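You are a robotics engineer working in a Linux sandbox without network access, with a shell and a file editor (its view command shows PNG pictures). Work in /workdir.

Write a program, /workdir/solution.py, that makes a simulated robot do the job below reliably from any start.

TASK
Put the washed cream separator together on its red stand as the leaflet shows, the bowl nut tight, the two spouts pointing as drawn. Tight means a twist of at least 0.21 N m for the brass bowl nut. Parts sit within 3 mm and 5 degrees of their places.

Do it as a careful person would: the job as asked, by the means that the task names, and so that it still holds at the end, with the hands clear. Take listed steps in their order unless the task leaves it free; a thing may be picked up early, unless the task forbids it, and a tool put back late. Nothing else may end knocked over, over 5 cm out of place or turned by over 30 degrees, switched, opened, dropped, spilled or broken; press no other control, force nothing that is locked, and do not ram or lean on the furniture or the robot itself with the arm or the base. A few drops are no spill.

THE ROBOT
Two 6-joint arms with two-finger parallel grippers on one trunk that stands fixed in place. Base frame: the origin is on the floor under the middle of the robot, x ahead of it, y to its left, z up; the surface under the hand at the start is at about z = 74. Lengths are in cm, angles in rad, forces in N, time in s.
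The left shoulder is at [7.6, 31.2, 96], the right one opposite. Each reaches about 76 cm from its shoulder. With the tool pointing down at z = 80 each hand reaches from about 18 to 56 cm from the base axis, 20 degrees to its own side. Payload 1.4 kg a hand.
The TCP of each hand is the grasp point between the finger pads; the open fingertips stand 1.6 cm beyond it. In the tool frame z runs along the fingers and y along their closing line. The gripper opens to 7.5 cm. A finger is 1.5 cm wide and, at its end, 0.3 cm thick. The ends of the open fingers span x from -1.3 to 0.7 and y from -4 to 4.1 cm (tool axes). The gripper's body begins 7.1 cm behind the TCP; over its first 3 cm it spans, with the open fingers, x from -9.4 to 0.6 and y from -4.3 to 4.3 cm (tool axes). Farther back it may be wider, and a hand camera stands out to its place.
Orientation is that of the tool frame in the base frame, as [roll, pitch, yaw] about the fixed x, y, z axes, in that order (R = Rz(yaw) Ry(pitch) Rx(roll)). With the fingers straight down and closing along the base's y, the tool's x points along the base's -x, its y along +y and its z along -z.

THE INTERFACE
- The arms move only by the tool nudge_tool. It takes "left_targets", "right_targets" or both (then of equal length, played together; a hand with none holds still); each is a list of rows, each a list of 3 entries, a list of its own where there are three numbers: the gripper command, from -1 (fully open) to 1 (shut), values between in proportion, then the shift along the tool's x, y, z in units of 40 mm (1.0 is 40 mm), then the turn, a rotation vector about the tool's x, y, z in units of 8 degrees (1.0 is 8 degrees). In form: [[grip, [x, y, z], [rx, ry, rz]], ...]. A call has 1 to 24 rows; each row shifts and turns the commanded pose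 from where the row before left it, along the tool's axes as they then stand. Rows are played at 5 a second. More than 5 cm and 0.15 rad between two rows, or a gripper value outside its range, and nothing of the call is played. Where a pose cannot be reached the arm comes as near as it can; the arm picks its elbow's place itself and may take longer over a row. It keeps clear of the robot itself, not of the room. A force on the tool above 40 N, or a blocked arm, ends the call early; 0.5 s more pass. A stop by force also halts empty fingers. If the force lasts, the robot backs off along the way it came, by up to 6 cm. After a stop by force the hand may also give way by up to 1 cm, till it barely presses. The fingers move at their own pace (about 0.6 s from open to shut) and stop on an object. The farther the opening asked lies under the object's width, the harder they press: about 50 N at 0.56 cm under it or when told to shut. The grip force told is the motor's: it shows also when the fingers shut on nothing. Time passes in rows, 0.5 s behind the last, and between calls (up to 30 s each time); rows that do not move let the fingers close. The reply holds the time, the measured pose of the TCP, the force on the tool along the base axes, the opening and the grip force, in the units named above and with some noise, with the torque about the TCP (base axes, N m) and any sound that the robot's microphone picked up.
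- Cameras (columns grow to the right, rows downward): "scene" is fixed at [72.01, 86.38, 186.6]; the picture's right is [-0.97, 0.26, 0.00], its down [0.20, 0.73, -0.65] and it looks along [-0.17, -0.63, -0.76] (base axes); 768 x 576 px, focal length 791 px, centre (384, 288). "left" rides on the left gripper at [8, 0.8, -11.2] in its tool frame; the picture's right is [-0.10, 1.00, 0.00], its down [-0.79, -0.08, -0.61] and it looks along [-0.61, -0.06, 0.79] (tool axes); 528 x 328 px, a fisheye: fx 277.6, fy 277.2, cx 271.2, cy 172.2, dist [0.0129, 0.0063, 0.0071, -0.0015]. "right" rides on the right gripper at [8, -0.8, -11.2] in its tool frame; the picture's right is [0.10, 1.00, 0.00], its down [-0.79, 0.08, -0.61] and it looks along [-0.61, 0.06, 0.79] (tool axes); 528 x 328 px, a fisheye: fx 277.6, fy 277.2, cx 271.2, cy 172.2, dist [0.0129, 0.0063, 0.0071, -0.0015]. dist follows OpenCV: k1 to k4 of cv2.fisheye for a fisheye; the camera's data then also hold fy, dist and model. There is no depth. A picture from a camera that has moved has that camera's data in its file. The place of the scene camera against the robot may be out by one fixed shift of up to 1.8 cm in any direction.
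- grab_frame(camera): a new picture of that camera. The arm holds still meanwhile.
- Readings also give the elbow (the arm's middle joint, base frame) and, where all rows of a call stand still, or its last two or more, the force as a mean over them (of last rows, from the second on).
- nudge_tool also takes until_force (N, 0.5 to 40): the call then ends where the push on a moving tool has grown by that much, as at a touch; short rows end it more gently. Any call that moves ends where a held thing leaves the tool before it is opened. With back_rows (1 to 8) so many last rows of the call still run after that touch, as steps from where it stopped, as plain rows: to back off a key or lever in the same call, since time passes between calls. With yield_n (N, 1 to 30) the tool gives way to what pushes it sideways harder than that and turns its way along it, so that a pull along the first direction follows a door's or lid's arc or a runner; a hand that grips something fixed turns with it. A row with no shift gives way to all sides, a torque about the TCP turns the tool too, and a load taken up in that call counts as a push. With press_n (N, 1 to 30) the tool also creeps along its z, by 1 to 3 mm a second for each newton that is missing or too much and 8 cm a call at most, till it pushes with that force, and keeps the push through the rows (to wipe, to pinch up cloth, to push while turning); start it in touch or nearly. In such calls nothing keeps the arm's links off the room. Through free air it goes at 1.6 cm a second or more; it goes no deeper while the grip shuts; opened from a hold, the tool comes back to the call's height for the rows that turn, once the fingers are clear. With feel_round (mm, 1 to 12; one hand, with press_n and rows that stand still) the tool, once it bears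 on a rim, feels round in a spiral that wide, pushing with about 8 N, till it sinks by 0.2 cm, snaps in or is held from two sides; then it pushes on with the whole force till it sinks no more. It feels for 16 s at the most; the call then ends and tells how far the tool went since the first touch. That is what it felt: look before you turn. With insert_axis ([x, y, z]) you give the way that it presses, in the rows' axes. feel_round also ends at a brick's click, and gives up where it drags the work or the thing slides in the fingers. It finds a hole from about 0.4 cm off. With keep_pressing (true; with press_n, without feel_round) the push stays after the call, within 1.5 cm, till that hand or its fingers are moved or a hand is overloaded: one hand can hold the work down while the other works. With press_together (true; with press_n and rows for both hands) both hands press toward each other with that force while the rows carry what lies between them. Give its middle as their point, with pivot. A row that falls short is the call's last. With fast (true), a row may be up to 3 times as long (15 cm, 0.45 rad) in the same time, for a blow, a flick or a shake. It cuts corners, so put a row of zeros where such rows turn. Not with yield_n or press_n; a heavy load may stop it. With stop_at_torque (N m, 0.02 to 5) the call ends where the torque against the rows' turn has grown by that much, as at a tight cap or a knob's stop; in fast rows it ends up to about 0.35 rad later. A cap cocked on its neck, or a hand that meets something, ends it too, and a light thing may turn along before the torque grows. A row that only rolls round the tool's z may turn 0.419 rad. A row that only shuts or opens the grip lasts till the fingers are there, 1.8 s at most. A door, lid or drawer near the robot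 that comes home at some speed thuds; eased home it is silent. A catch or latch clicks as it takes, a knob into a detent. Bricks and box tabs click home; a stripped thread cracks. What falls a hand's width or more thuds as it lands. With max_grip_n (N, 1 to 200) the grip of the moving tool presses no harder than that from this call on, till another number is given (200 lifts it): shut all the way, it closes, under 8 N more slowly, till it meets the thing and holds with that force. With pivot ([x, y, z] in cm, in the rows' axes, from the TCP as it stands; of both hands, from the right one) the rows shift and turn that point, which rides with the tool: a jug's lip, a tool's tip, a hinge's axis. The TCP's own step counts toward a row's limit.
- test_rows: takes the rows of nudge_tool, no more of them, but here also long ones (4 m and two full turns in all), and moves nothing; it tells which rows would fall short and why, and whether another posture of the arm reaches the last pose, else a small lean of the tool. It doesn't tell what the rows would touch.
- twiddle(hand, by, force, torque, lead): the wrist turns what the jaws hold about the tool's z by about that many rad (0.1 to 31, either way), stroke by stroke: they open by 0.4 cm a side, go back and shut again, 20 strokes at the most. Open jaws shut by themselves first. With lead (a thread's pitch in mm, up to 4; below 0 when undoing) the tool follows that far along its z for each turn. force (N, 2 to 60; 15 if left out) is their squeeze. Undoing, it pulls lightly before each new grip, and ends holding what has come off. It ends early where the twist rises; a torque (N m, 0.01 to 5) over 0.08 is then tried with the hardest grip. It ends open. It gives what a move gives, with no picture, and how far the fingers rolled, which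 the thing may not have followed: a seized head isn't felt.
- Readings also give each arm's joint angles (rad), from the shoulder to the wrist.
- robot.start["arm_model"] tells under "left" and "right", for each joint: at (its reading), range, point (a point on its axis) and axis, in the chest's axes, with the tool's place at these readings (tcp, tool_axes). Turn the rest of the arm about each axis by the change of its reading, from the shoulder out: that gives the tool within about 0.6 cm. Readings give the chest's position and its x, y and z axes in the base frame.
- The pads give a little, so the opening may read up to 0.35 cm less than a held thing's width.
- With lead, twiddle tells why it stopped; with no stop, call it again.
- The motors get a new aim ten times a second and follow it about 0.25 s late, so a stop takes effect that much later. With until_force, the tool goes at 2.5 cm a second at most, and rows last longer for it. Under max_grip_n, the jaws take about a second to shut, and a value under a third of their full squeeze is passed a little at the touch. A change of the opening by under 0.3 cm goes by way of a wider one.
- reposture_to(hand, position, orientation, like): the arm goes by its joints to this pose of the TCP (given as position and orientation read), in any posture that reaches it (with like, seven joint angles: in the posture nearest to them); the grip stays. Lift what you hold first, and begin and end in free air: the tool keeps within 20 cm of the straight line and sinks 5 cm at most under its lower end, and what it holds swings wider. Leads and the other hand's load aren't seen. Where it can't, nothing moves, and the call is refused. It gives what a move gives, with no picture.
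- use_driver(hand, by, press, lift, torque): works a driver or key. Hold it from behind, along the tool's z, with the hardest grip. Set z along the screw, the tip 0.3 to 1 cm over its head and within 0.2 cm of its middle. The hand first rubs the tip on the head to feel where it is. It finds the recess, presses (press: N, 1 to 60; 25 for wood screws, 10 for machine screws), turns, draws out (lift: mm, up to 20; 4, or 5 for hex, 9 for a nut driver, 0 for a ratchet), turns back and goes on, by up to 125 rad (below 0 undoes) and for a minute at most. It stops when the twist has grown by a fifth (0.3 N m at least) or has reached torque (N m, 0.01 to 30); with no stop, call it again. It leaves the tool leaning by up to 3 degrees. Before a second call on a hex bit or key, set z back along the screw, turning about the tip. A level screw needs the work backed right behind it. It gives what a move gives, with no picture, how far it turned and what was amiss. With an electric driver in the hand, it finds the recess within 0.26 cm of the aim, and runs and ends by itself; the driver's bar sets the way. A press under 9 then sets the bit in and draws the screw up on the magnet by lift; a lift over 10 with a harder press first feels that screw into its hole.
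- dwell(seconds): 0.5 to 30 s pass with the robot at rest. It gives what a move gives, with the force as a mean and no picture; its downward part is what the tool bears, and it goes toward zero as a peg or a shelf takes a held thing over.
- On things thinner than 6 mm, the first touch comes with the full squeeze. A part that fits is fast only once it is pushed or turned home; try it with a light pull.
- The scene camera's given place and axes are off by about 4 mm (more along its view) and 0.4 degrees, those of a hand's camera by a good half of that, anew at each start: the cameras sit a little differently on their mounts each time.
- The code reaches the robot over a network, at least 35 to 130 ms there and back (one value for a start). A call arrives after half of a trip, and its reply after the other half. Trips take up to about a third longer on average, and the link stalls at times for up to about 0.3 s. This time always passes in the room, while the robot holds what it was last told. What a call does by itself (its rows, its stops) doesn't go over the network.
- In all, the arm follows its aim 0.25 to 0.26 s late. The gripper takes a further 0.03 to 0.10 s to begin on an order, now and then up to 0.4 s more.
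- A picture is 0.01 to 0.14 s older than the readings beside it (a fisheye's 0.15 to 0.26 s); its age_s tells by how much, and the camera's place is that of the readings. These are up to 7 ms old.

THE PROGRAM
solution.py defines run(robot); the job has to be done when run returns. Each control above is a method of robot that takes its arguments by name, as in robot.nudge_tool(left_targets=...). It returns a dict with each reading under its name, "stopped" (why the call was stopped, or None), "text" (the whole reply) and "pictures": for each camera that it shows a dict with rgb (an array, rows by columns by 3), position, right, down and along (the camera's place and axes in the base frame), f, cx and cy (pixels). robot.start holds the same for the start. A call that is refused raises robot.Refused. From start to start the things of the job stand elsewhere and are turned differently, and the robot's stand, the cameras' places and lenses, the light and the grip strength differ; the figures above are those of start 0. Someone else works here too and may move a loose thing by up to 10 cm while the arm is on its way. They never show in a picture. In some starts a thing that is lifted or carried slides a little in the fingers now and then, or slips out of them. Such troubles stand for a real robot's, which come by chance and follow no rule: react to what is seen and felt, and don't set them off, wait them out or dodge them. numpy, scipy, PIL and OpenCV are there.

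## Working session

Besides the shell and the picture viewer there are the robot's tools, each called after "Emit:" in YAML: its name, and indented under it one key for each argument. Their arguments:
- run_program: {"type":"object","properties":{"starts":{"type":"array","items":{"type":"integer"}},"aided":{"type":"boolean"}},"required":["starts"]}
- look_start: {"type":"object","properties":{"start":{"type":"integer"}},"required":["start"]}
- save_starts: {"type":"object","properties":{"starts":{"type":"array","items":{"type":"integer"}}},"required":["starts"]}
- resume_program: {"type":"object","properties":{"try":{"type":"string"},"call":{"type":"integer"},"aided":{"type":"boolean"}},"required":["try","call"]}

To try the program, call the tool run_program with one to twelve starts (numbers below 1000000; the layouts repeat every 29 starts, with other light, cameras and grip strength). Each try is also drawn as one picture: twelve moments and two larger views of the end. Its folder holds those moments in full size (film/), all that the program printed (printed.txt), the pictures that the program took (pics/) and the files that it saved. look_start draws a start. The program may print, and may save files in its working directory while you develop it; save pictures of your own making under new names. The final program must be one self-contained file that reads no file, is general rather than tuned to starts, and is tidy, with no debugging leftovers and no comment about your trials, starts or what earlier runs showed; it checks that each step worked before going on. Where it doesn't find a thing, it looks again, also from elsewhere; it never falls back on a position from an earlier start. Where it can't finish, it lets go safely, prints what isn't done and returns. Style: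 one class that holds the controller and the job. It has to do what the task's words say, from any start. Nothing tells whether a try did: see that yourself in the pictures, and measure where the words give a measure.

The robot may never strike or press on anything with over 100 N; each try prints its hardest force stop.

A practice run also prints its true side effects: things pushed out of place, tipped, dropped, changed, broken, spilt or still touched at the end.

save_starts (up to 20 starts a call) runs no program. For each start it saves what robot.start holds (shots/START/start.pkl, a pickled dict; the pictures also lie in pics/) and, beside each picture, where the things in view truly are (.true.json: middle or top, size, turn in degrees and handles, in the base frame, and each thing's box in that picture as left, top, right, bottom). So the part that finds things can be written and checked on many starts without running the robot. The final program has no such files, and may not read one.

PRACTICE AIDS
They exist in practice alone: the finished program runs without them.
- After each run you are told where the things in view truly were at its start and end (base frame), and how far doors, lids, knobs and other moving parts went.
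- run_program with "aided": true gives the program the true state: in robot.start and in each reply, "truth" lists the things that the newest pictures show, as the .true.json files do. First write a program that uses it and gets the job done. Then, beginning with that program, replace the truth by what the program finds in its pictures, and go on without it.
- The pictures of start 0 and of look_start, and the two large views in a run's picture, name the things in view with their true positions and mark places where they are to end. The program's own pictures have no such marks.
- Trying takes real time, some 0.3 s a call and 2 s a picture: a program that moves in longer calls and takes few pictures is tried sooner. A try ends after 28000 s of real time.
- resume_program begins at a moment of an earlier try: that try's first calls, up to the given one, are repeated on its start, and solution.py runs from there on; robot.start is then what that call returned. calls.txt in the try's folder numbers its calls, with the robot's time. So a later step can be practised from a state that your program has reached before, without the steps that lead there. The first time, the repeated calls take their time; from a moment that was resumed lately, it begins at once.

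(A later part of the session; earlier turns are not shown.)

Emit:
run_program:
  starts: [0,3,6,12,13,16,21,26,28,2,4,7]
  aided: true

```text
start 0: the program ran to its end; ended at 1485 s after 795 calls; force stops 0; side effects: none; picture: runs/028_start0/film.png
truly, at the start (base frame, cm): bowl base middle [60.8, -3.6, 78.4], turned -39.0 degrees; black sealing ring middle [37.8, 6.0, 75.6], turned -128.0 degrees; disc holder middle [23.9, -1.3, 76.3], turned -116.0 degrees; silver disc middle [62.1, 31.7, 77.7], turned -137.0 degrees; silver disc middle [55.9, 26.0, 77.7], turned -137.0 degrees; silver disc middle [43.7, 14.5, 77.7], turned -137.0 degrees; silver disc middle [67.8, 25.6, 77.7], turned -137.0 degrees; silver disc middle [61.7, 19.8, 77.7], turned -137.0 degrees; silver disc middle [55.6, 14.1, 77.7], turned -137.0 degrees; brass disc middle [49.8, 20.2, 78.2], turned -137.0 degrees; bowl hood middle [66.2, -15.8, 77.0], turned -55.0 degrees; white milk spout middle [76.1, 5.9, 77.3], turned 99.0 degrees; yellow cream spout middle [27.4, -15.3, 76.0], turned 51.0 degrees; blue float chamber middle [51.4, -24.9, 75.8], turned 50.0 degrees; orange float middle [34.2, -36.3, 75.0], turned 149.0 degrees; milk tank middle [38.1, -53.7, 78.2], turned -45.0 degrees
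truly, at the end (base frame, cm): bowl hood middle [46.7, -7.0, 86.1], turned -37.0 degrees; white milk spout middle [48.6, -4.9, 84.3], turned 46.0 degrees; yellow cream spout middle [44.7, -9.1, 89.0], turned -135.0 degrees; blue float chamber middle [46.7, -7.0, 92.2], turned 69.0 degrees; orange float middle [46.7, -6.9, 92.4], turned -161.0 degrees; milk tank middle [46.7, -6.9, 97.6], turned 19.0 degrees; black tank stopper middle [46.8, -6.9, 99.1], turned -115.0 degrees; brass bowl nut middle [46.7, -7.0, 89.7], turned -50.0 degrees; green sample flask middle [15.8, -57.2, 74.9], turned -127.0 degrees; blue cold pack middle [15.9, -43.5, 74.8], turned -51.0 degrees; white mailer left lid wing middle [6.8, -64.8, 74.1], turned to 0.0 degrees (shut 90.0, open 0.0); white mailer left back ear middle [0.5, -57.5, 74.1], turned to 0.0 degrees (shut 90.0, open 0.0); white mailer left inner wall middle [0.5, -44.0, 74.1], turned to 0.0 degrees (shut 90.0, open 0.0); white mailer left wall top middle [-2.3, -46.9, 74.1], turned to 0.0 degrees (shut 90.0, open 0.0); white mailer left outer wall middle [-5.2, -49.8, 74.1], turned to -0.0 degrees (shut 90.0, open 0.0); white mailer lid middle [-1.0, -72.6, 74.1], turned to -0.0 degrees (shut 90.0, open 0.0)
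truly, parts that move: white mailer left lid wing turns from 90 (shut) to 0 (open) degrees: 0 at the start, 0 to 0 on the way, 0 at the end; white mailer left back ear turns from 90 (shut) to 0 (open) degrees: 0 at the start, 0 to 0 on the way, 0 at the end; white mailer lid turns from 90 (shut) to 0 (open) degrees: -0 at the start, -0 to -0 on the way, -0 at the end; white mailer left inner wall turns from 90 (shut) to 0 (open) degrees: 0 at the start, 0 to 0 on the way, 0 at the end; white mailer left outer wall turns from 90 (shut) to 0 (open) degrees: -0 at the start, -0 to -0 on the way, -0 at the end; white mailer tuck flap turns from 90 (shut) to 0 (open) degrees: -0 at the start, -0 to -0 on the way, -0 at the end; white mailer back wall turns from 90 (shut) to 0 (open) degrees: -0 at the start, -0 to -0 on the way, -0 at the end; white mailer left wall top turns from 90 (shut) to 0 (open) degrees: 0 at the start, 0 to 0 on the way, 0 at the end
Trying again: the silver disc has slipped out of the fingers.
Trying again: the hood is not where it was.
Trying again: the fingers missed the white spout.
Trying again: the white spout has slipped out of the fingers.
Not sitting right: chamber.
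calls 795 real 2650 cpu 245 MB 337

start 3: the program ran to its end; ended at 1413 s after 795 calls; force stops 0; side effects: none; picture: runs/028_start3/film.png
truly, at the start (base frame, cm): bowl base middle [52.8, 37.3, 78.4], turned -4.0 degrees; black sealing ring middle [34.8, 3.6, 75.6], turned -92.0 degrees; disc holder middle [35.7, -6.1, 76.3], turned -67.0 degrees; silver disc middle [34.5, 39.4, 77.7], turned -88.0 degrees; silver disc middle [34.8, 31.0, 77.7], turned -88.0 degrees; silver disc middle [35.3, 14.2, 77.7], turned -88.0 degrees; silver disc middle [42.9, 39.6, 77.7], turned -88.0 degrees; silver disc middle [43.2, 31.2, 77.7], turned -88.0 degrees; silver disc middle [43.4, 22.8, 77.7], turned -88.0 degrees; brass disc middle [35.0, 22.6, 78.2], turned -88.0 degrees; bowl hood middle [63.8, 12.1, 77.0], turned 92.0 degrees; white milk spout middle [66.0, 34.3, 77.3], turned 84.0 degrees; yellow cream spout middle [44.2, -29.5, 76.0], turned -32.0 degrees; blue float chamber middle [69.8, -5.6, 75.8], turned 5.0 degrees; orange float middle [56.6, -13.4, 75.0], turned -149.0 degrees; milk tank middle [68.0, -28.8, 78.2], turned -79.0 degrees
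truly, at the end (base frame, cm): white milk spout middle [52.9, 5.8, 84.3], turned 91.0 degrees; yellow cream spout middle [52.9, 0.2, 89.0], turned -90.0 degrees; blue float chamber middle [52.9, 3.0, 92.2], turned 50.0 degrees; milk tank middle [53.0, 3.0, 97.6], turned -58.0 degrees; black tank stopper middle [53.0, 3.0, 99.1], turned -95.0 degrees; white mailer left front ear middle [37.0, -65.4, 74.1], turned to -0.0 degrees (shut 90.0, open 0.0); white mailer left inner wall middle [46.5, -55.8, 74.1], turned to 0.0 degrees (shut 90.0, open 0.0); white mailer left wall top middle [46.5, -59.8, 74.1], turned to 0.0 degrees (shut 90.0, open 0.0); white mailer front wall middle [36.8, -77.0, 74.1], turned to -0.0 degrees (shut 90.0, open 0.0); white mailer left outer wall middle [46.5, -63.9, 74.1], turned to -0.0 degrees (shut 90.0, open 0.0); wooden linen tray middle [50.0, 64.0, 75.7], turned -90.0 degrees; peg board middle [39.1, 26.9, 76.5], turned -88.0 degrees; white mailer middle [46.5, -77.0, 74.1], turned -90.0 degrees
truly, parts that move: white mailer left front ear turns from 90 (shut) to 0 (open) degrees: -0 at the start, -0 to -0 on the way, -0 at the end; white mailer left inner wall turns from 90 (shut) to 0 (open) degrees: 0 at the start, 0 to 0 on the way, 0 at the end; white mailer front wall turns from 90 (shut) to 0 (open) degrees: -0 at the start, -0 to -0 on the way, -0 at the end; white mailer left outer wall turns from 90 (shut) to 0 (open) degrees: -0 at the start, -0 to -0 on the way, -0 at the end; white mailer left wall top turns from 90 (shut) to 0 (open) degrees: 0 at the start, 0 to 0 on the way, 0 at the end; white mailer left back ear turns from 90 (shut) to 0 (open) degrees: 0 at the start, 0 to 0 on the way, 0 at the end; white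 mailer left lid wing turns from 90 (shut) to 0 (open) degrees: 0 at the start, 0 to 0 on the way, 0 at the end
Not sitting right: chamber.
calls 795 real 2790 cpu 219 MB 338

start 6: the program ran to its end; ended at 1516 s after 888 calls; force stops 0; side effects: none; picture: runs/028_start6/film.png
truly, at the start (base frame, cm): bowl base middle [62.3, 21.7, 78.4], turned 35.0 degrees; black sealing ring middle [44.6, 10.0, 75.6], turned -116.0 degrees; disc holder middle [59.3, -6.2, 76.3], turned -177.0 degrees; silver disc middle [42.3, 45.6, 77.7], turned -90.0 degrees; silver disc middle [42.3, 37.2, 77.7], turned -90.0 degrees; silver disc middle [42.3, 20.4, 77.7], turned -90.0 degrees; silver disc middle [50.7, 45.6, 77.7], turned -90.0 degrees; silver disc middle [50.7, 37.2, 77.7], turned -90.0 degrees; silver disc middle [50.7, 28.8, 77.7], turned -90.0 degrees; brass disc middle [42.3, 28.8, 78.2], turned -90.0 degrees; bowl hood middle [76.4, 23.5, 77.0], turned 4.0 degrees; white milk spout middle [64.5, 39.2, 77.3], turned -91.0 degrees; yellow cream spout middle [45.3, -31.5, 76.0], turned 110.0 degrees; blue float chamber middle [73.6, 2.4, 75.8], turned -180.0 degrees; orange float middle [42.6, -13.7, 75.0], turned 62.0 degrees; milk tank middle [67.4, -23.3, 78.2], turned -67.0 degrees
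truly, at the end (base frame, cm): white milk spout middle [58.0, 10.9, 84.3], turned 91.0 degrees; yellow cream spout middle [58.1, 5.2, 89.0], turned -90.0 degrees; blue float chamber middle [58.0, 8.0, 92.2], turned 122.0 degrees; milk tank middle [57.9, 8.0, 97.6], turned -74.0 degrees; black tank stopper middle [57.8, 8.0, 99.1], turned -115.0 degrees; white mailer left front ear middle [42.0, -60.4, 74.1], turned to -0.0 degrees (shut 90.0, open 0.0); white mailer front wall middle [41.9, -72.0, 74.1], turned to -0.0 degrees (shut 90.0, open 0.0); white mailer left wall top middle [51.5, -54.8, 74.1], turned to 0.0 degrees (shut 90.0, open 0.0); white mailer left inner wall middle [51.5, -50.8, 74.1], turned to 0.0 degrees (shut 90.0, open 0.0); white mailer left outer wall middle [51.5, -58.9, 74.1], turned to -0.0 degrees (shut 90.0, open 0.0); peg board middle [46.5, 33.0, 76.5], turned -90.0 degrees
truly, parts that move: white mailer left wall top turns from 90 (shut) to 0 (open) degrees: 0 at the start, 0 to 0 on the way, 0 at the end; white mailer left inner wall turns from 90 (shut) to 0 (open) degrees: 0 at the start, 0 to 0 on the way, 0 at the end; white mailer left front ear turns from 90 (shut) to 0 (open) degrees: -0 at the start, -0 to -0 on the way, -0 at the end; white mailer front wall turns from 90 (shut) to 0 (open) degrees: -0 at the start, -0 to -0 on the way, -0 at the end; white mailer left outer wall turns from 90 (shut) to 0 (open) degrees: -0 at the start, -0 to -0 on the way, -0 at the end; white mailer left back ear turns from 90 (shut) to 0 (open) degrees: 0 at the start, 0 to 0 on the way, 0 at the end; white mailer left lid wing turns from 90 (shut) to 0 (open) degrees: 0 at the start, 0 to 0 on the way, 0 at the end; white mailer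 lid turns from 90 (shut) to 0 (open) degrees: -0 at the start, -0 to -0 on the way, -0 at the end
Not sitting right: chamber, yellow spout.
calls 888 real 2894 cpu 228 MB 345

start 12: the program ran to its end; ended at 1731 s after 1010 calls; force stops 0; side effects: none; picture: runs/028_start12/film.png
truly, at the start (base frame, cm): bowl base middle [62.4, 24.4, 78.4], turned 68.0 degrees; black sealing ring middle [43.7, 10.0, 75.6], turned -81.0 degrees; disc holder middle [40.2, -7.8, 76.3], turned -114.0 degrees; silver disc middle [43.3, 45.6, 77.7], turned -92.0 degrees; silver disc middle [42.9, 37.2, 77.7], turned -92.0 degrees; silver disc middle [42.3, 20.4, 77.7], turned -92.0 degrees; silver disc middle [51.7, 45.3, 77.7], turned -92.0 degrees; silver disc middle [51.3, 36.9, 77.7], turned -92.0 degrees; silver disc middle [51.0, 28.5, 77.7], turned -92.0 degrees; brass disc middle [42.6, 28.8, 78.2], turned -92.0 degrees; bowl hood middle [73.4, 17.6, 77.0], turned 158.0 degrees; white milk spout middle [79.7, 37.9, 77.3], turned -146.0 degrees; yellow cream spout middle [44.9, -26.1, 76.0], turned 51.0 degrees; blue float chamber middle [65.6, -7.4, 75.8], turned 121.0 degrees; orange float middle [51.8, -5.7, 75.0], turned -59.0 degrees; milk tank middle [71.5, -25.5, 78.2], turned -90.0 degrees
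truly, at the end (base frame, cm): white milk spout middle [57.9, 10.9, 84.3], turned 92.0 degrees; yellow cream spout middle [58.1, 5.1, 89.0], turned -91.0 degrees; blue float chamber middle [58.2, 7.9, 92.2], turned 138.0 degrees; milk tank middle [58.1, 7.9, 97.6], turned -28.0 degrees; black tank stopper middle [58.1, 7.9, 99.1], turned -78.0 degrees; white mailer left front ear middle [42.0, -60.4, 74.1], turned to -0.0 degrees (shut 90.0, open 0.0); white mailer front wall middle [41.9, -72.0, 74.1], turned to -0.0 degrees (shut 90.0, open 0.0); white mailer left wall top middle [51.5, -54.8, 74.1], turned to 0.0 degrees (shut 90.0, open 0.0); white mailer left inner wall middle [51.5, -50.8, 74.1], turned to 0.0 degrees (shut 90.0, open 0.0); white mailer left outer wall middle [51.5, -58.9, 74.1], turned to -0.0 degrees (shut 90.0, open 0.0); peg board middle [47.0, 32.9, 76.5], turned -92.0 degrees
truly, parts that move: white mailer left inner wall turns from 90 (shut) to 0 (open) degrees: 0 at the start, 0 to 0 on the way, 0 at the end; white mailer left front ear turns from 90 (shut) to 0 (open) degrees: -0 at the start, -0 to -0 on the way, -0 at the end; white mailer front wall turns from 90 (shut) to 0 (open) degrees: -0 at the start, -0 to -0 on the way, -0 at the end; white mailer left wall top turns from 90 (shut) to 0 (open) degrees: 0 at the start, 0 to 0 on the way, 0 at the end; white mailer left outer wall turns from 90 (shut) to 0 (open) degrees: -0 at the start, -0 to -0 on the way, -0 at the end; white mailer left back ear turns from 90 (shut) to 0 (open) degrees: 0 at the start, 0 to 0 on the way, 0 at the end; white mailer left lid wing turns from 90 (shut) to 0 (open) degrees: 0 at the start, 0 to 0 on the way, 0 at the end
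Trying again: the nut is not where it was.
Trying again: the fingers missed the plug.
Not sitting right: chamber.
calls 1010 real 3249 cpu 260 MB 330

start 13: the program ran to its end; ended at 1491 s after 726 calls; force stops 11, the hardest at 45 N; side effects: none; picture: runs/028_start13/film.png
truly, at the start (base frame, cm): bowl base middle [73.7, 12.0, 78.4], turned -5.0 degrees; black sealing ring middle [43.9, 8.6, 75.6], turned -90.0 degrees; disc holder middle [39.6, -0.8, 76.3], turned -168.0 degrees; silver disc middle [40.9, 44.3, 77.7], turned -83.0 degrees; silver disc middle [42.0, 36.0, 77.7], turned -83.0 degrees; silver disc middle [44.1, 19.3, 77.7], turned -83.0 degrees; silver disc middle [49.2, 45.3, 77.7], turned -83.0 degrees; silver disc middle [50.3, 37.0, 77.7], turned -83.0 degrees; silver disc middle [51.4, 28.7, 77.7], turned -83.0 degrees; brass disc middle [43.0, 27.6, 78.2], turned -83.0 degrees; bowl hood middle [63.5, 21.1, 77.0], turned 167.0 degrees; white milk spout middle [67.7, 40.3, 77.3], turned 129.0 degrees; yellow cream spout middle [43.9, -21.6, 76.0], turned 84.0 degrees; blue float chamber middle [66.0, -9.5, 75.8], turned -90.0 degrees; orange float middle [72.0, 2.0, 75.0], turned 122.0 degrees; milk tank middle [71.5, -25.5, 78.2], turned -90.0 degrees
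truly, at the end (base frame, cm): white milk spout middle [59.6, 10.2, 84.3], turned 52.0 degrees; yellow cream spout middle [58.0, 5.1, 89.0], turned -87.0 degrees; blue float chamber middle [57.7, 8.0, 92.2], turned -70.0 degrees; orange float middle [72.0, 2.0, 75.0], turned 122.0 degrees; milk tank middle [71.5, -25.5, 78.2], turned -90.0 degrees; black tank stopper middle [52.4, 20.3, 80.1], turned -83.0 degrees; white mailer left front ear middle [42.0, -60.4, 74.1], turned to -0.0 degrees (shut 90.0, open 0.0); white mailer front wall middle [41.9, -72.0, 74.1], turned to -0.0 degrees (shut 90.0, open 0.0); white mailer left wall top middle [51.5, -54.8, 74.1], turned to 0.0 degrees (shut 90.0, open 0.0); white mailer left inner wall middle [51.5, -50.8, 74.1], turned to 0.0 degrees (shut 90.0, open 0.0); white mailer left outer wall middle [51.5, -58.9, 74.1], turned to -0.0 degrees (shut 90.0, open 0.0)
truly, parts that move: white mailer left front ear turns from 90 (shut) to 0 (open) degrees: -0 at the start, -0 to -0 on the way, -0 at the end; white mailer front wall turns from 90 (shut) to 0 (open) degrees: -0 at the start, -0 to -0 on the way, -0 at the end; white mailer left wall top turns from 90 (shut) to 0 (open) degrees: 0 at the start, 0 to 0 on the way, 0 at the end; white mailer left inner wall turns from 90 (shut) to 0 (open) degrees: 0 at the start, 0 to 0 on the way, 0 at the end; white mailer left outer wall turns from 90 (shut) to 0 (open) degrees: -0 at the start, -0 to -0 on the way, -0 at the end; white mailer left back ear turns from 90 (shut) to 0 (open) degrees: 0 at the start, 0 to 0 on the way, 0 at the end
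Trying again: the float is not where it was.
Trying again: the left arm stopped on its way.
Trying again: the left arm stopped on its way.
Trying again: the left arm stopped on its way.
Trying again: the left arm stopped on its way.
Trying again: the left arm stopped on its way.
Trying again: the left arm stopped on its way.
Trying again: the fingers missed the float.
Trying again: the fingers missed the float.
Stopped: the float could not be fitted. Not done: float, tank, plug.
calls 726 real 2767 cpu 266 MB 333

start 16: the program ran to its end; ended at 1578 s after 862 calls; force stops 0; side effects: none; picture: runs/028_start16/film.png
truly, at the start (base frame, cm): bowl base middle [56.3, 10.2, 78.4], turned 5.0 degrees; black sealing ring middle [39.0, -3.2, 75.6], turned -90.0 degrees; disc holder middle [42.6, -12.6, 76.3], turned 39.0 degrees; silver disc middle [38.3, 34.6, 77.7], turned -88.0 degrees; silver disc middle [38.5, 26.2, 77.7], turned -88.0 degrees; silver disc middle [39.0, 9.4, 77.7], turned -88.0 degrees; silver disc middle [46.7, 34.9, 77.7], turned -88.0 degrees; silver disc middle [46.9, 26.5, 77.7], turned -88.0 degrees; silver disc middle [47.2, 18.1, 77.7], turned -88.0 degrees; brass disc middle [38.8, 17.8, 78.2], turned -88.0 degrees; bowl hood middle [70.3, 10.4, 77.0], turned -29.0 degrees; white milk spout middle [65.0, 29.3, 77.3], turned -38.0 degrees; yellow cream spout middle [38.1, -36.0, 76.0], turned 3.0 degrees; blue float chamber middle [68.8, -17.2, 75.8], turned 114.0 degrees; orange float middle [66.1, -0.9, 75.0], turned -90.0 degrees; milk tank middle [73.7, -41.8, 78.2], turned 97.0 degrees
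truly, at the end (base frame, cm): white milk spout middle [52.9, 1.0, 84.3], turned 91.0 degrees; yellow cream spout middle [53.1, -4.6, 89.0], turned -88.0 degrees; blue float chamber middle [53.1, -1.8, 92.2], turned 121.0 degrees; milk tank middle [53.1, -1.9, 97.6], turned 165.0 degrees; black tank stopper middle [53.0, -1.9, 99.1], turned -93.0 degrees; white mailer left front ear middle [37.0, -70.4, 74.1], turned to -0.0 degrees (shut 90.0, open 0.0); white mailer left inner wall middle [46.5, -60.8, 74.1], turned to 0.0 degrees (shut 90.0, open 0.0); white mailer left wall top middle [46.5, -64.8, 74.1], turned to 0.0 degrees (shut 90.0, open 0.0); wooden linen tray middle [50.0, 59.0, 75.7], turned -90.0 degrees; white mailer left outer wall middle [46.5, -68.9, 74.1], turned to -0.0 degrees (shut 90.0, open 0.0); white mailer front wall middle [36.8, -82.0, 74.1], turned to -0.0 degrees (shut 90.0, open 0.0)
truly, parts that move: white mailer left inner wall turns from 90 (shut) to 0 (open) degrees: 0 at the start, 0 to 0 on the way, 0 at the end; white mailer left front ear turns from 90 (shut) to 0 (open) degrees: -0 at the start, -0 to -0 on the way, -0 at the end; white mailer left wall top turns from 90 (shut) to 0 (open) degrees: 0 at the start, 0 to 0 on the way, 0 at the end; white mailer left outer wall turns from 90 (shut) to 0 (open) degrees: -0 at the start, -0 to -0 on the way, -0 at the end; white mailer front wall turns from 90 (shut) to 0 (open) degrees: -0 at the start, -0 to -0 on the way, -0 at the end; white mailer left lid wing turns from 90 (shut) to 0 (open) degrees: 0 at the start, 0 to 0 on the way, 0 at the end; white mailer left back ear turns from 90 (shut) to 0 (open) degrees: 0 at the start, 0 to 0 on the way, 0 at the end; white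 mailer lid turns from 90 (shut) to 0 (open) degrees: -0 at the start, -0 to -0 on the way, -0 at the end
Left for later: the float is not where it was.
Not sitting right: chamber.
calls 862 real 2852 cpu 261 MB 352

start 21: the program ran to its end; ended at 1487 s after 822 calls; force stops 0; side effects: none; picture: runs/028_start21/film.png
truly, at the start (base frame, cm): bowl base middle [68.5, 25.0, 78.4], turned -81.0 degrees; black sealing ring middle [37.0, 6.6, 75.6], turned -69.0 degrees; disc holder middle [34.7, -8.0, 76.3], turned -129.0 degrees; silver disc middle [34.7, 45.7, 77.7], turned -88.0 degrees; silver disc middle [35.0, 37.3, 77.7], turned -88.0 degrees; silver disc middle [35.7, 20.5, 77.7], turned -88.0 degrees; silver disc middle [43.1, 46.1, 77.7], turned -88.0 degrees; silver disc middle [43.4, 37.7, 77.7], turned -88.0 degrees; silver disc middle [43.8, 29.3, 77.7], turned -88.0 degrees; brass disc middle [35.4, 28.9, 78.2], turned -88.0 degrees; bowl hood middle [70.0, 4.6, 77.0], turned -75.0 degrees; white milk spout middle [60.1, 41.8, 77.3], turned -152.0 degrees; yellow cream spout middle [40.4, -34.2, 76.0], turned -90.0 degrees; blue float chamber middle [65.1, -8.5, 75.8], turned 0.0 degrees; orange float middle [59.4, 19.4, 75.0], turned 165.0 degrees; milk tank middle [58.8, -24.8, 78.2], turned -93.0 degrees
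truly, at the end (base frame, cm): white milk spout middle [52.8, 10.8, 84.3], turned 92.0 degrees; yellow cream spout middle [53.1, 5.1, 89.0], turned -88.0 degrees; blue float chamber middle [53.1, 8.0, 92.2], turned 14.0 degrees; milk tank middle [53.1, 7.9, 97.6], turned -39.0 degrees; black tank stopper middle [53.1, 7.9, 99.1], turned -106.0 degrees; white mailer left front ear middle [37.0, -60.4, 74.1], turned to -0.0 degrees (shut 90.0, open 0.0); white mailer front wall middle [36.9, -72.0, 74.1], turned to -0.0 degrees (shut 90.0, open 0.0); white mailer left wall top middle [46.5, -54.8, 74.1], turned to 0.0 degrees (shut 90.0, open 0.0); peg board middle [39.4, 33.3, 76.5], turned -88.0 degrees; white mailer left outer wall middle [46.5, -58.9, 74.1], turned to -0.0 degrees (shut 90.0, open 0.0); white mailer left inner wall middle [46.5, -50.8, 74.1], turned to 0.0 degrees (shut 90.0, open 0.0); white mailer middle [46.5, -72.0, 74.1], turned -90.0 degrees; white mailer right front ear middle [37.0, -83.6, 74.1], turned to -0.0 degrees (shut 90.0, open 0.0); wooden linen tray middle [50.0, 69.0, 75.7], turned -90.0 degrees
truly, parts that move: white mailer left front ear turns from 90 (shut) to 0 (open) degrees: -0 at the start, -0 to -0 on the way, -0 at the end; white mailer front wall turns from 90 (shut) to 0 (open) degrees: -0 at the start, -0 to -0 on the way, -0 at the end; white mailer left wall top turns from 90 (shut) to 0 (open) degrees: 0 at the start, 0 to 0 on the way, 0 at the end; white mailer left outer wall turns from 90 (shut) to 0 (open) degrees: -0 at the start, -0 to -0 on the way, -0 at the end; white mailer left inner wall turns from 90 (shut) to 0 (open) degrees: 0 at the start, 0 to 0 on the way, 0 at the end; white mailer left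 back ear turns from 90 (shut) to 0 (open) degrees: 0 at the start, 0 to 0 on the way, 0 at the end; white mailer left lid wing turns from 90 (shut) to 0 (open) degrees: 0 at the start, 0 to 0 on the way, 0 at the end; white mailer right front ear turns from 90 (shut) to 0 (open) degrees: -0 at the start, -0 to -0 on the way, -0 at the end
The cream separator is put together.
calls 822 real 2792 cpu 265 MB 333

start 26: the program ran to its end; ended at 263 s after 109 calls; force stops 0; side effects: none; picture: runs/028_start26/film.png
truly, at the start (base frame, cm): bowl base middle [51.7, -46.8, 78.4], turned -5.0 degrees; black sealing ring middle [27.1, -22.3, 75.6], turned -131.0 degrees; disc holder middle [20.4, -28.3, 76.3], turned -143.0 degrees; silver disc middle [53.6, 3.0, 77.7], turned -134.0 degrees; silver disc middle [47.8, -3.1, 77.7], turned -134.0 degrees; silver disc middle [36.2, -15.2, 77.7], turned -134.0 degrees; silver disc middle [59.7, -2.8, 77.7], turned -134.0 degrees; silver disc middle [53.9, -8.9, 77.7], turned -134.0 degrees; silver disc middle [48.1, -14.9, 77.7], turned -134.0 degrees; brass disc middle [42.0, -9.1, 78.2], turned -134.0 degrees; bowl hood middle [60.3, -38.4, 77.0], turned -134.0 degrees; white milk spout middle [65.4, -20.6, 77.3], turned -20.0 degrees; yellow cream spout middle [16.4, -48.0, 76.0], turned -172.0 degrees; blue float chamber middle [37.6, -55.4, 75.8], turned -21.0 degrees; orange float middle [26.0, -36.2, 75.0], turned -38.0 degrees; milk tank middle [28.4, -73.7, 78.2], turned -134.0 degrees
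truly, at the end (base frame, cm): bowl base middle [39.7, -35.4, 86.2], turned 6.0 degrees; black sealing ring middle [39.7, -35.3, 82.8], turned 138.0 degrees; disc holder middle [20.4, -28.3, 76.3], turned -143.0 degrees; silver disc middle [53.6, 3.0, 77.7], turned -134.0 degrees; silver disc middle [47.8, -3.1, 77.7], turned -134.0 degrees; silver disc middle [36.2, -15.2, 77.7], turned -134.0 degrees; silver disc middle [59.7, -2.8, 77.7], turned -134.0 degrees; silver disc middle [53.9, -8.9, 77.7], turned -134.0 degrees; silver disc middle [48.1, -14.9, 77.7], turned -134.0 degrees; brass disc middle [42.0, -9.1, 78.2], turned -134.0 degrees; bowl hood middle [60.3, -38.4, 77.0], turned -134.0 degrees; white milk spout middle [65.4, -20.6, 77.3], turned -20.0 degrees; yellow cream spout middle [16.4, -48.0, 76.0], turned -172.0 degrees; blue float chamber middle [37.6, -55.4, 75.8], turned -21.0 degrees; orange float middle [26.0, -36.2, 75.0], turned -38.0 degrees; milk tank middle [28.4, -73.7, 78.2], turned -134.0 degrees
Trying again: the right arm stopped on its way.
Trying again: the right arm stopped on its way.
Trying again: the right arm stopped on its way.
Trying again: the right arm stopped on its way.
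Trying again: the right arm stopped on its way.
Trying again: the right arm stopped on its way.
Trying again: the right arm stopped on its way.
Trying again: the right arm stopped on its way.
Trying again: the right arm stopped on its way.
Stopped: the holder could not be fitted. Not done: holder, silver disc, silver disc, silver disc, silver disc, silver disc, silver disc, brass disc, hood, nut, white spout, yellow spout, chamber, float, tank, plug.
calls 109 real 580 cpu 122 MB 256

start 28: the program ran to its end; ended at 1608 s after 907 calls; force stops 0; side effects: none; picture: runs/028_start28/film.png
truly, at the start (base frame, cm): bowl base middle [69.0, 13.8, 78.4], turned -60.0 degrees; black sealing ring middle [41.6, 3.3, 75.6], turned -96.0 degrees; disc holder middle [38.3, -6.5, 76.3], turned 71.0 degrees; silver disc middle [41.5, 39.2, 77.7], turned -89.0 degrees; silver disc middle [41.7, 30.8, 77.7], turned -89.0 degrees; silver disc middle [42.1, 14.0, 77.7], turned -89.0 degrees; silver disc middle [49.9, 39.4, 77.7], turned -89.0 degrees; silver disc middle [50.1, 31.0, 77.7], turned -89.0 degrees; silver disc middle [50.3, 22.6, 77.7], turned -89.0 degrees; brass disc middle [41.9, 22.4, 78.2], turned -89.0 degrees; bowl hood middle [70.4, 0.2, 77.0], turned 8.0 degrees; white milk spout middle [72.6, 32.9, 77.3], turned -116.0 degrees; yellow cream spout middle [49.8, -26.0, 76.0], turned -172.0 degrees; blue float chamber middle [70.8, -12.9, 75.8], turned -65.0 degrees; orange float middle [52.6, -9.7, 75.0], turned 138.0 degrees; milk tank middle [80.4, -36.3, 78.2], turned 48.0 degrees
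truly, at the end (base frame, cm): white milk spout middle [58.0, 5.9, 84.3], turned 90.0 degrees; yellow cream spout middle [58.1, 0.3, 89.0], turned -89.0 degrees; blue float chamber middle [58.1, 3.1, 92.2], turned -30.0 degrees; milk tank middle [58.1, 3.0, 97.6], turned 119.0 degrees; black tank stopper middle [58.1, 3.1, 99.1], turned -98.0 degrees; white mailer left front ear middle [42.0, -65.4, 74.1], turned to -0.0 degrees (shut 90.0, open 0.0); white mailer front wall middle [41.8, -77.0, 74.1], turned to -0.0 degrees (shut 90.0, open 0.0); white mailer left inner wall middle [51.5, -55.8, 74.1], turned to 0.0 degrees (shut 90.0, open 0.0); white mailer left wall top middle [51.5, -59.8, 74.1], turned to 0.0 degrees (shut 90.0, open 0.0); white mailer left outer wall middle [51.5, -63.9, 74.1], turned to -0.0 degrees (shut 90.0, open 0.0)
truly, parts that move: white mailer left front ear turns from 90 (shut) to 0 (open) degrees: -0 at the start, -0 to -0 on the way, -0 at the end; white mailer front wall turns from 90 (shut) to 0 (open) degrees: -0 at the start, -0 to -0 on the way, -0 at the end; white mailer left inner wall turns from 90 (shut) to 0 (open) degrees: 0 at the start, 0 to 0 on the way, 0 at the end; white mailer left outer wall turns from 90 (shut) to 0 (open) degrees: -0 at the start, -0 to -0 on the way, -0 at the end; white mailer left wall top turns from 90 (shut) to 0 (open) degrees: 0 at the start, 0 to 0 on the way, 0 at the end; white mailer left lid wing turns from 90 (shut) to 0 (open) degrees: 0 at the start, 0 to 0 on the way, 0 at the end; white mailer left back ear turns from 90 (shut) to 0 (open) degrees: 0 at the start, 0 to 0 on the way, 0 at the end; white mailer tuck flap turns from 90 (shut) to 0 (open) degrees: -0 at the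 start, -0 to -0 on the way, -0 at the end
Trying again: the fingers missed the tank.
Not sitting right: yellow spout.
calls 907 real 2951 cpu 242 MB 334

start 2: the program ran to its end; ended at 1258 s after 740 calls; force stops 0; side effects: none; picture: runs/028_start2/film.png
truly, at the start (base frame, cm): bowl base middle [67.4, -4.4, 78.4], turned -112.0 degrees; black sealing ring middle [37.2, -16.9, 75.6], turned -99.0 degrees; disc holder middle [36.1, -35.5, 76.3], turned 51.0 degrees; silver disc middle [36.3, 21.5, 77.7], turned -90.0 degrees; silver disc middle [36.3, 13.1, 77.7], turned -90.0 degrees; silver disc middle [36.5, -3.7, 77.7], turned -90.0 degrees; silver disc middle [44.7, 21.6, 77.7], turned -90.0 degrees; silver disc middle [44.7, 13.2, 77.7], turned -90.0 degrees; silver disc middle [44.8, 4.8, 77.7], turned -90.0 degrees; brass disc middle [36.4, 4.7, 78.2], turned -90.0 degrees; bowl hood middle [65.8, -15.0, 77.0], turned 78.0 degrees; white milk spout middle [63.6, 12.4, 77.3], turned 82.0 degrees; yellow cream spout middle [41.7, -52.6, 76.0], turned -110.0 degrees; blue float chamber middle [67.0, -30.9, 75.8], turned -139.0 degrees; orange float middle [54.0, -28.6, 75.0], turned -8.0 degrees; milk tank middle [66.5, -50.5, 78.2], turned -90.0 degrees
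truly, at the end (base frame, cm): bowl base middle [53.0, -17.1, 86.2], turned -106.0 degrees; black sealing ring middle [53.1, -17.1, 82.8], turned -107.0 degrees; bowl hood middle [53.0, -17.1, 86.1], turned 54.0 degrees; white milk spout middle [53.0, -14.1, 84.3], turned 89.0 degrees; yellow cream spout middle [53.1, -19.8, 89.0], turned -90.0 degrees; blue float chamber middle [53.0, -17.0, 92.2], turned -114.0 degrees; milk tank middle [53.0, -17.0, 97.6], turned -79.0 degrees; black tank stopper middle [53.1, -17.1, 99.1], turned -112.0 degrees; brass bowl nut middle [53.0, -17.1, 89.7], turned 110.0 degrees; wooden linen tray middle [50.0, 44.0, 75.7], turned -90.0 degrees; white mailer left inner wall middle [46.5, -75.8, 74.1], turned to 0.0 degrees (shut 90.0, open 0.0); white mailer left front ear middle [37.0, -85.4, 74.1], turned to -0.0 degrees (shut 90.0, open 0.0)
truly, parts that move: white mailer left inner wall turns from 90 (shut) to 0 (open) degrees: 0 at the start, 0 to 0 on the way, 0 at the end; white mailer left wall top turns from 90 (shut) to 0 (open) degrees: 0 at the start, 0 to 0 on the way, 0 at the end; white mailer left outer wall turns from 90 (shut) to 0 (open) degrees: -0 at the start, -0 to -0 on the way, -0 at the end; white mailer left front ear turns from 90 (shut) to 0 (open) degrees: -0 at the start, -0 to -0 on the way, -0 at the end
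Not sitting right: yellow spout, chamber, white spout.
calls 740 real 2261 cpu 183 MB 329

start 4: the program ran to its end; ended at 1448 s after 771 calls; force stops 0; side effects: none; picture: runs/028_start4/film.png
truly, at the start (base frame, cm): bowl base middle [56.3, 7.6, 78.4], turned 15.0 degrees; black sealing ring middle [32.4, -0.6, 75.6], turned -100.0 degrees; disc holder middle [58.1, -4.1, 76.3], turned -6.0 degrees; silver disc middle [31.5, 36.8, 77.7], turned -89.0 degrees; silver disc middle [31.5, 28.4, 77.7], turned -89.0 degrees; silver disc middle [31.7, 11.6, 77.7], turned -89.0 degrees; silver disc middle [39.9, 36.9, 77.7], turned -89.0 degrees; silver disc middle [39.9, 28.5, 77.7], turned -89.0 degrees; silver disc middle [40.0, 20.1, 77.7], turned -89.0 degrees; brass disc middle [31.6, 20.0, 78.2], turned -89.0 degrees; bowl hood middle [66.9, -0.7, 77.0], turned -106.0 degrees; white milk spout middle [56.1, 24.6, 77.3], turned 76.0 degrees; yellow cream spout middle [34.3, -42.3, 76.0], turned 164.0 degrees; blue float chamber middle [60.8, -17.2, 75.8], turned -141.0 degrees; orange float middle [45.7, -23.1, 75.0], turned -10.0 degrees; milk tank middle [61.5, -35.5, 78.2], turned -90.0 degrees
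truly, at the end (base frame, cm): bowl base middle [48.0, -2.0, 86.2], turned -5.0 degrees; bowl hood middle [48.1, -2.0, 86.1], turned -100.0 degrees; white milk spout middle [47.9, 0.9, 84.3], turned 92.0 degrees; yellow cream spout middle [48.1, -4.9, 89.0], turned -87.0 degrees; blue float chamber middle [47.9, -1.9, 92.2], turned -136.0 degrees; orange float middle [48.1, -1.8, 92.4], turned 14.0 degrees; milk tank middle [47.9, -1.9, 97.6], turned -62.0 degrees; black tank stopper middle [48.0, -1.9, 99.1], turned -104.0 degrees; brass bowl nut middle [48.0, -2.0, 89.7], turned 29.0 degrees; white mailer left front ear middle [32.0, -70.4, 74.1], turned to -0.0 degrees (shut 90.0, open 0.0); white mailer left inner wall middle [41.5, -60.8, 74.1], turned to 0.0 degrees (shut 90.0, open 0.0); white mailer left wall top middle [41.5, -64.8, 74.1], turned to 0.0 degrees (shut 90.0, open 0.0); white mailer left outer wall middle [41.5, -68.9, 74.1], turned to -0.0 degrees (shut 90.0, open 0.0); wooden linen tray middle [45.0, 59.0, 75.7], turned -90.0 degrees; white mailer front wall middle [31.8, -82.0, 74.1], turned to -0.0 degrees (shut 90.0, open 0.0); blue cold pack middle [51.5, -50.7, 74.8], turned -19.0 degrees
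truly, parts that move: white mailer left front ear turns from 90 (shut) to 0 (open) degrees: -0 at the start, -0 to -0 on the way, -0 at the end; white mailer left inner wall turns from 90 (shut) to 0 (open) degrees: 0 at the start, 0 to 0 on the way, 0 at the end; white mailer left wall top turns from 90 (shut) to 0 (open) degrees: 0 at the start, 0 to 0 on the way, 0 at the end; white mailer left outer wall turns from 90 (shut) to 0 (open) degrees: -0 at the start, -0 to -0 on the way, -0 at the end; white mailer front wall turns from 90 (shut) to 0 (open) degrees: -0 at the start, -0 to -0 on the way, -0 at the end; white mailer left back ear turns from 90 (shut) to 0 (open) degrees: 0 at the start, 0 to 0 on the way, 0 at the end; white mailer left lid wing turns from 90 (shut) to 0 (open) degrees: 0 at the start, 0 to 0 on the way, 0 at the end
Trying again: the tank has slipped out of the fingers.
Not sitting right: chamber.
calls 771 real 2782 cpu 220 MB 313

start 7: the program ran to its end; ended at 1284 s after 703 calls; force stops 0; side effects: none; picture: runs/028_start7/film.png
truly, at the start (base frame, cm): bowl base middle [69.7, -12.2, 78.4], turned 76.0 degrees; black sealing ring middle [36.3, -12.2, 75.6], turned -83.0 degrees; disc holder middle [35.8, -30.4, 76.3], turned 21.0 degrees; silver disc middle [38.3, 25.4, 77.7], turned -93.0 degrees; silver disc middle [38.0, 17.0, 77.7], turned -93.0 degrees; silver disc middle [37.2, 0.2, 77.7], turned -93.0 degrees; silver disc middle [46.7, 25.0, 77.7], turned -93.0 degrees; silver disc middle [46.4, 16.6, 77.7], turned -93.0 degrees; silver disc middle [46.0, 8.2, 77.7], turned -93.0 degrees; brass disc middle [37.6, 8.6, 78.2], turned -93.0 degrees; bowl hood middle [62.8, 0.0, 77.0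], turned 47.0 degrees; white milk spout middle [64.0, 16.1, 77.3], turned 176.0 degrees; yellow cream spout middle [37.2, -47.0, 76.0], turned -153.0 degrees; blue float chamber middle [57.7, -31.4, 75.8], turned -84.0 degrees; orange float middle [70.1, -24.0, 75.0], turned 17.0 degrees; milk tank middle [76.5, -48.7, 78.2], turned -97.0 degrees
truly, at the end (base frame, cm): bowl hood middle [53.0, -12.1, 86.1], turned 58.0 degrees; white milk spout middle [52.9, -9.2, 84.3], turned 90.0 degrees; yellow cream spout middle [53.2, -15.0, 89.0], turned -87.0 degrees; blue float chamber middle [53.1, -12.0, 92.2], turned -63.0 degrees; milk tank middle [53.0, -11.9, 97.6], turned -21.0 degrees; black tank stopper middle [53.1, -11.9, 99.1], turned -72.0 degrees; brass bowl nut middle [53.0, -12.1, 89.7], turned -28.0 degrees; wooden linen tray middle [50.0, 49.0, 75.7], turned -90.0 degrees; white mailer left front ear middle [37.0, -80.4, 74.1], turned to -0.0 degrees (shut 90.0, open 0.0); white mailer left inner wall middle [46.5, -70.8, 74.1], turned to 0.0 degrees (shut 90.0, open 0.0); white mailer left wall top middle [46.5, -74.8, 74.1], turned to 0.0 degrees (shut 90.0, open 0.0)
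truly, parts that move: white mailer left front ear turns from 90 (shut) to 0 (open) degrees: -0 at the start, -0 to -0 on the way, -0 at the end; white mailer left inner wall turns from 90 (shut) to 0 (open) degrees: 0 at the start, 0 to 0 on the way, 0 at the end; white mailer left wall top turns from 90 (shut) to 0 (open) degrees: 0 at the start, 0 to 0 on the way, 0 at the end; white mailer left outer wall turns from 90 (shut) to 0 (open) degrees: -0 at the start, -0 to -0 on the way, -0 at the end; white mailer left back ear turns from 90 (shut) to 0 (open) degrees: 0 at the start, 0 to 0 on the way, 0 at the end; white mailer left lid wing turns from 90 (shut) to 0 (open) degrees: 0 at the start, 0 to 0 on the way, 0 at the end; white mailer tuck flap turns from 90 (shut) to 0 (open) degrees: -0 at the start, -0 to -0 on the way, -0 at the end; white mailer lid turns from 90 (shut) to 0 (open) degrees: -0 at the start, -0 to -0 on the way, -0 at the end
Trying again: the yellow spout is not where it was.
Not sitting right: chamber, yellow spout.
calls 703 real 2233 cpu 201 MB 344
```

```bash
cd /workdir/runs; for s in 0 3 6 12 16 21 28 2 4 7; do echo == $s; tail -45 028_start$s/trace.txt | grep -E "LOOK|^OFF|^POINT" | tail -8 | cut -c1-150; done
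```

```text
== 0
791 LOOK scene ok 5 lost [] True 0.73 plug(47.05 -7.05 94.40) TRUE(-0.25 0.15 0.00) tilt0
793 LOOK right ok 2 lost [] True 0.48 plug(47.07 -6.98 94.50) TRUE(-0.27 0.08 -0.10) tilt0
OFF 0.08 yellow spout(47.00 -7.21 87.02) yaw-134.1±0.5 TRUE(-0.28 0.13 -0.02) tilt0 yaw-135.0 stand (47.01 -7.13 73.99)
POINT 0.9 stand 135.0±0.5 yellow spout(47.00 -7.21 87.02) yaw-134.1±0.5 TRUE(-0.28 0.13 -0.02) tilt0 yaw-135.0
OFF 0.15 tank(47.02 -6.99 93.39) TRUE(-0.32 0.09 0.01) tilt0 stand (47.01 -7.13 73.99)
OFF 0.09 white spout(47.01 -7.04 81.02) yaw46.0±0.5 TRUE(-0.39 0.09 -0.02) tilt0 yaw46.0 stand (47.01 -7.13 73.99)
POINT 1.0 stand 135.0±0.5 white spout(47.01 -7.04 81.02) yaw46.0±0.5 TRUE(-0.39 0.09 -0.02) tilt0 yaw46.0
795 LOOK scene ok 5 lost []
== 3
791 LOOK scene ok 5 lost [] True 0.51 plug(53.06 2.74 94.47) TRUE(-0.06 0.26 -0.07) tilt0
793 LOOK left ok 2 lost [] True 0.62 plug(53.07 2.74 94.43) TRUE(-0.07 0.26 -0.03) tilt0
OFF 0.12 yellow spout(53.05 2.93 86.99) yaw-90.2±0.5 TRUE(-0.15 0.12 0.01) tilt0 yaw-90.0 stand (53.10 2.82 74.01)
POINT 0.4 stand -179.8±0.5 yellow spout(53.05 2.93 86.99) yaw-90.2±0.5 TRUE(-0.15 0.12 0.01) tilt0 yaw-90.0
OFF 0.09 tank(53.05 2.75 93.35) TRUE(-0.05 0.25 0.05) tilt0 stand (53.10 2.82 74.01)
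OFF 0.08 white spout(53.04 2.76 81.00) yaw89.8±0.5 TRUE(-0.09 0.19 -0.00) tilt0 yaw91.0 stand (53.10 2.82 74.01)
POINT 0.4 stand -179.8±0.5 white spout(53.04 2.76 81.00) yaw89.8±0.5 TRUE(-0.09 0.19 -0.00) tilt0 yaw91.0
795 LOOK scene ok 5 lost []
== 6
881 LOOK left ok 2 lost [] True 0.60 plug(57.64 8.14 94.44) TRUE(0.16 -0.14 -0.04) tilt0
882 LOOK scene ok 5 lost [] True 0.53 plug(57.64 8.13 94.43) TRUE(0.16 -0.13 -0.03) tilt0
884 LOOK scene ok 4 lost [] True 0.54 plug(57.63 8.13 94.38) TRUE(0.17 -0.13 0.02) tilt0
886 LOOK left ok 2 lost [] True 0.63 plug(57.61 8.08 94.42) TRUE(0.19 -0.08 -0.02) tilt0
OFF 0.12 tank(57.60 8.06 93.38) TRUE(0.30 -0.06 0.02) tilt0 stand (57.72 8.03 74.01)
OFF 0.12 white spout(57.73 8.15 81.00) yaw90.4±0.5 TRUE(0.32 -0.10 -0.00) tilt0 yaw91.0 stand (57.72 8.03 74.01)
POINT 0.2 stand 180.6±0.5 white spout(57.73 8.15 81.00) yaw90.4±0.5 TRUE(0.32 -0.10 -0.00) tilt0 yaw91.0
888 LOOK scene ok 4 lost []
== 12
1006 LOOK scene ok 5 lost [] True 0.74 plug(57.64 7.71 94.51) TRUE(0.46 0.19 -0.11) tilt0
1008 LOOK left ok 2 lost [] True 0.62 plug(57.66 7.73 94.54) TRUE(0.44 0.17 -0.14) tilt0
OFF 0.07 yellow spout(57.63 7.78 87.00) yaw-92.5±0.5 TRUE(0.52 0.17 -0.00) tilt0 yaw-91.0 stand (57.58 7.73 74.01)
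POINT 2.4 stand -180.1±0.5 yellow spout(57.63 7.78 87.00) yaw-92.5±0.5 TRUE(0.52 0.17 -0.00) tilt0 yaw-91.0
OFF 0.10 white spout(57.65 7.80 81.03) yaw91.4±0.5 TRUE(0.34 0.26 -0.03) tilt0 yaw92.0 stand (57.58 7.73 74.01)
POINT 1.5 stand -180.1±0.5 white spout(57.65 7.80 81.03) yaw91.4±0.5 TRUE(0.34 0.26 -0.03) tilt0 yaw92.0
OFF 0.07 tank(57.65 7.71 93.51) TRUE(0.45 0.19 -0.11) tilt0 stand (57.58 7.73 74.01)
1010 LOOK scene ok 5 lost []
== 16
858 LOOK scene ok 5 lost [] True 0.54 plug(52.78 -2.08 94.52) TRUE(0.22 0.18 -0.12) tilt0
860 LOOK right ok 2 lost [] True 0.47 plug(52.81 -2.13 94.56) TRUE(0.19 0.23 -0.16) tilt0
OFF 0.22 yellow spout(52.71 -1.87 87.00) yaw-88.3±0.5 TRUE(0.29 0.12 -0.00) tilt0 yaw-88.0 stand (52.71 -2.09 74.01)
POINT 1.0 stand 180.7±0.5 yellow spout(52.71 -1.87 87.00) yaw-88.3±0.5 TRUE(0.29 0.12 -0.00) tilt0 yaw-88.0
OFF 0.09 white spout(52.72 -2.00 81.03) yaw89.7±0.5 TRUE(0.23 0.15 -0.03) tilt0 yaw91.0 stand (52.71 -2.09 74.01)
POINT 1.0 stand 180.7±0.5 white spout(52.72 -2.00 81.03) yaw89.7±0.5 TRUE(0.23 0.15 -0.03) tilt0 yaw91.0
OFF 0.12 tank(52.77 -2.19 93.49) TRUE(0.33 0.29 -0.09) tilt0 stand (52.71 -2.09 74.01)
862 LOOK scene ok 5 lost []
== 21
821 LOOK scene ok 6 lost [] True 0.75 plug(53.15 8.94 94.51) TRUE(-0.05 -1.04 -0.11) tilt0
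OFF 0.11 chamber(53.13 8.91 90.41) TRUE(-0.03 -0.91 -0.01) tilt0 stand (53.06 8.99 74.01)
OFF 0.13 yellow spout(53.05 8.86 87.01) yaw-91.6±0.6 TRUE(-0.05 -0.92 -0.01) tilt0 yaw-88.0 stand (53.06 8.99 74.01)
POINT 1.6 stand 180.0±0.5 yellow spout(53.05 8.86 87.01) yaw-91.6±0.6 TRUE(-0.05 -0.92 -0.01) tilt0 yaw-88.0
OFF 0.12 white spout(53.00 8.89 81.00) yaw91.8±0.5 TRUE(-0.10 -0.94 -0.00) tilt0 yaw92.0 stand (53.06 8.99 74.01)
POINT 1.8 stand 180.0±0.5 white spout(53.00 8.89 81.00) yaw91.8±0.5 TRUE(-0.10 -0.94 -0.00) tilt0 yaw92.0
OFF 0.10 tank(53.13 8.93 93.47) TRUE(-0.03 -1.03 -0.07) tilt0 stand (53.06 8.99 74.01)
822 LOOK scene ok 6 lost []
== 28
OFF 0.13 tank(57.70 3.20 93.48) TRUE(0.40 -0.20 -0.08) tilt0 stand (57.66 3.07 74.02)
903 LOOK scene ok 5 lost [] True 0.73 plug(57.71 3.19 94.51) TRUE(0.39 -0.09 -0.11) tilt0
905 LOOK left ok 2 lost [] True 0.60 plug(57.73 3.21 94.50) TRUE(0.37 -0.11 -0.10) tilt0
OFF 0.20 chamber(57.62 3.26 90.45) TRUE(0.48 -0.16 -0.05) tilt0 stand (57.67 3.06 74.02)
OFF 0.12 white spout(57.61 3.16 81.05) yaw89.8±0.5 TRUE(0.39 -0.11 -0.05) tilt0 yaw90.0 stand (57.67 3.06 74.02)
POINT 0.2 stand 180.0±0.5 white spout(57.61 3.16 81.05) yaw89.8±0.5 TRUE(0.39 -0.11 -0.05) tilt0 yaw90.0
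OFF 0.10 tank(57.66 3.17 93.48) TRUE(0.44 -0.17 -0.08) tilt0 stand (57.67 3.06 74.02)
907 LOOK scene ok 6 lost []
== 2
730 LOOK scene ok 3 lost [] True 0.63 tank(52.76 -16.98 93.63) TRUE(0.24 -0.02 -0.23) tilt0
OFF 0.08 tank(52.77 -17.00 93.64) TRUE(0.23 -0.00 -0.24) tilt0 stand (52.79 -16.92 74.01)
733 LOOK right ok 2 lost [] True 0.64 plug(52.79 -17.02 94.70) TRUE(0.31 -0.08 -0.30) tilt0
734 LOOK scene ok 2 lost [] None - plug(52.80 -17.03 94.71) TRUE(0.30 -0.07 -0.31) tilt0
736 LOOK scene ok 3 lost [] True 0.58 plug(52.84 -17.05 94.43) TRUE(0.26 -0.05 -0.03) tilt0
738 LOOK right ok 2 lost [] True 0.66 plug(52.84 -17.04 94.59) TRUE(0.26 -0.06 -0.19) tilt0
OFF 0.13 tank(52.80 -17.04 93.63) TRUE(0.20 0.04 -0.23) tilt0 stand (52.79 -16.92 74.01)
740 LOOK scene ok 3 lost []
== 4
767 LOOK scene ok 5 lost [] True 0.71 plug(48.15 -1.67 94.46) TRUE(-0.15 -0.23 -0.06) tilt0
769 LOOK right ok 2 lost [] True 0.58 plug(48.18 -1.65 94.54) TRUE(-0.18 -0.25 -0.14) tilt0
OFF 0.07 white spout(48.21 -1.68 81.04) yaw92.0±0.5 TRUE(-0.21 -0.26 -0.04) tilt0 yaw92.0 stand (48.19 -1.76 74.02)
POINT 1.4 stand -179.4±0.5 white spout(48.21 -1.68 81.04) yaw92.0±0.5 TRUE(-0.21 -0.26 -0.04) tilt0 yaw92.0
OFF 0.07 yellow spout(48.26 -1.76 87.01) yaw-88.3±0.5 TRUE(-0.31 -0.29 -0.01) tilt0 yaw-87.0 stand (48.19 -1.76 74.02)
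POINT 1.1 stand -179.4±0.5 yellow spout(48.26 -1.76 87.01) yaw-88.3±0.5 TRUE(-0.31 -0.29 -0.01) tilt0 yaw-87.0
OFF 0.09 tank(48.15 -1.67 93.49) TRUE(-0.25 -0.23 -0.09) tilt0 stand (48.19 -1.76 74.02)
771 LOOK scene ok 5 lost []
== 7
696 LOOK scene ok 4 lost [] None - plug(52.95 -11.96 94.36) TRUE(0.15 0.06 0.04) tilt0
OFF 0.05 tank(52.96 -11.98 93.40) TRUE(0.04 0.08 0.00) tilt0 stand (52.91 -11.98 74.00)
699 LOOK scene ok 4 lost [] True 0.63 plug(53.01 -11.94 94.38) TRUE(0.09 0.04 0.02) tilt0
701 LOOK right ok 2 lost [] True 0.64 plug(53.01 -11.91 94.47) TRUE(0.09 0.01 -0.07) tilt0
OFF 0.06 white spout(52.88 -12.03 81.02) yaw89.7±0.5 TRUE(0.02 -0.02 -0.02) tilt0 yaw90.0 stand (52.92 -11.98 74.00)
POINT 0.9 stand 178.8±0.5 white spout(52.88 -12.03 81.02) yaw89.7±0.5 TRUE(0.02 -0.02 -0.02) tilt0 yaw90.0
OFF 0.06 tank(52.98 -11.97 93.40) TRUE(0.02 0.07 0.00) tilt0 stand (52.92 -11.98 74.00)
703 LOOK scene ok 4 lost []
```

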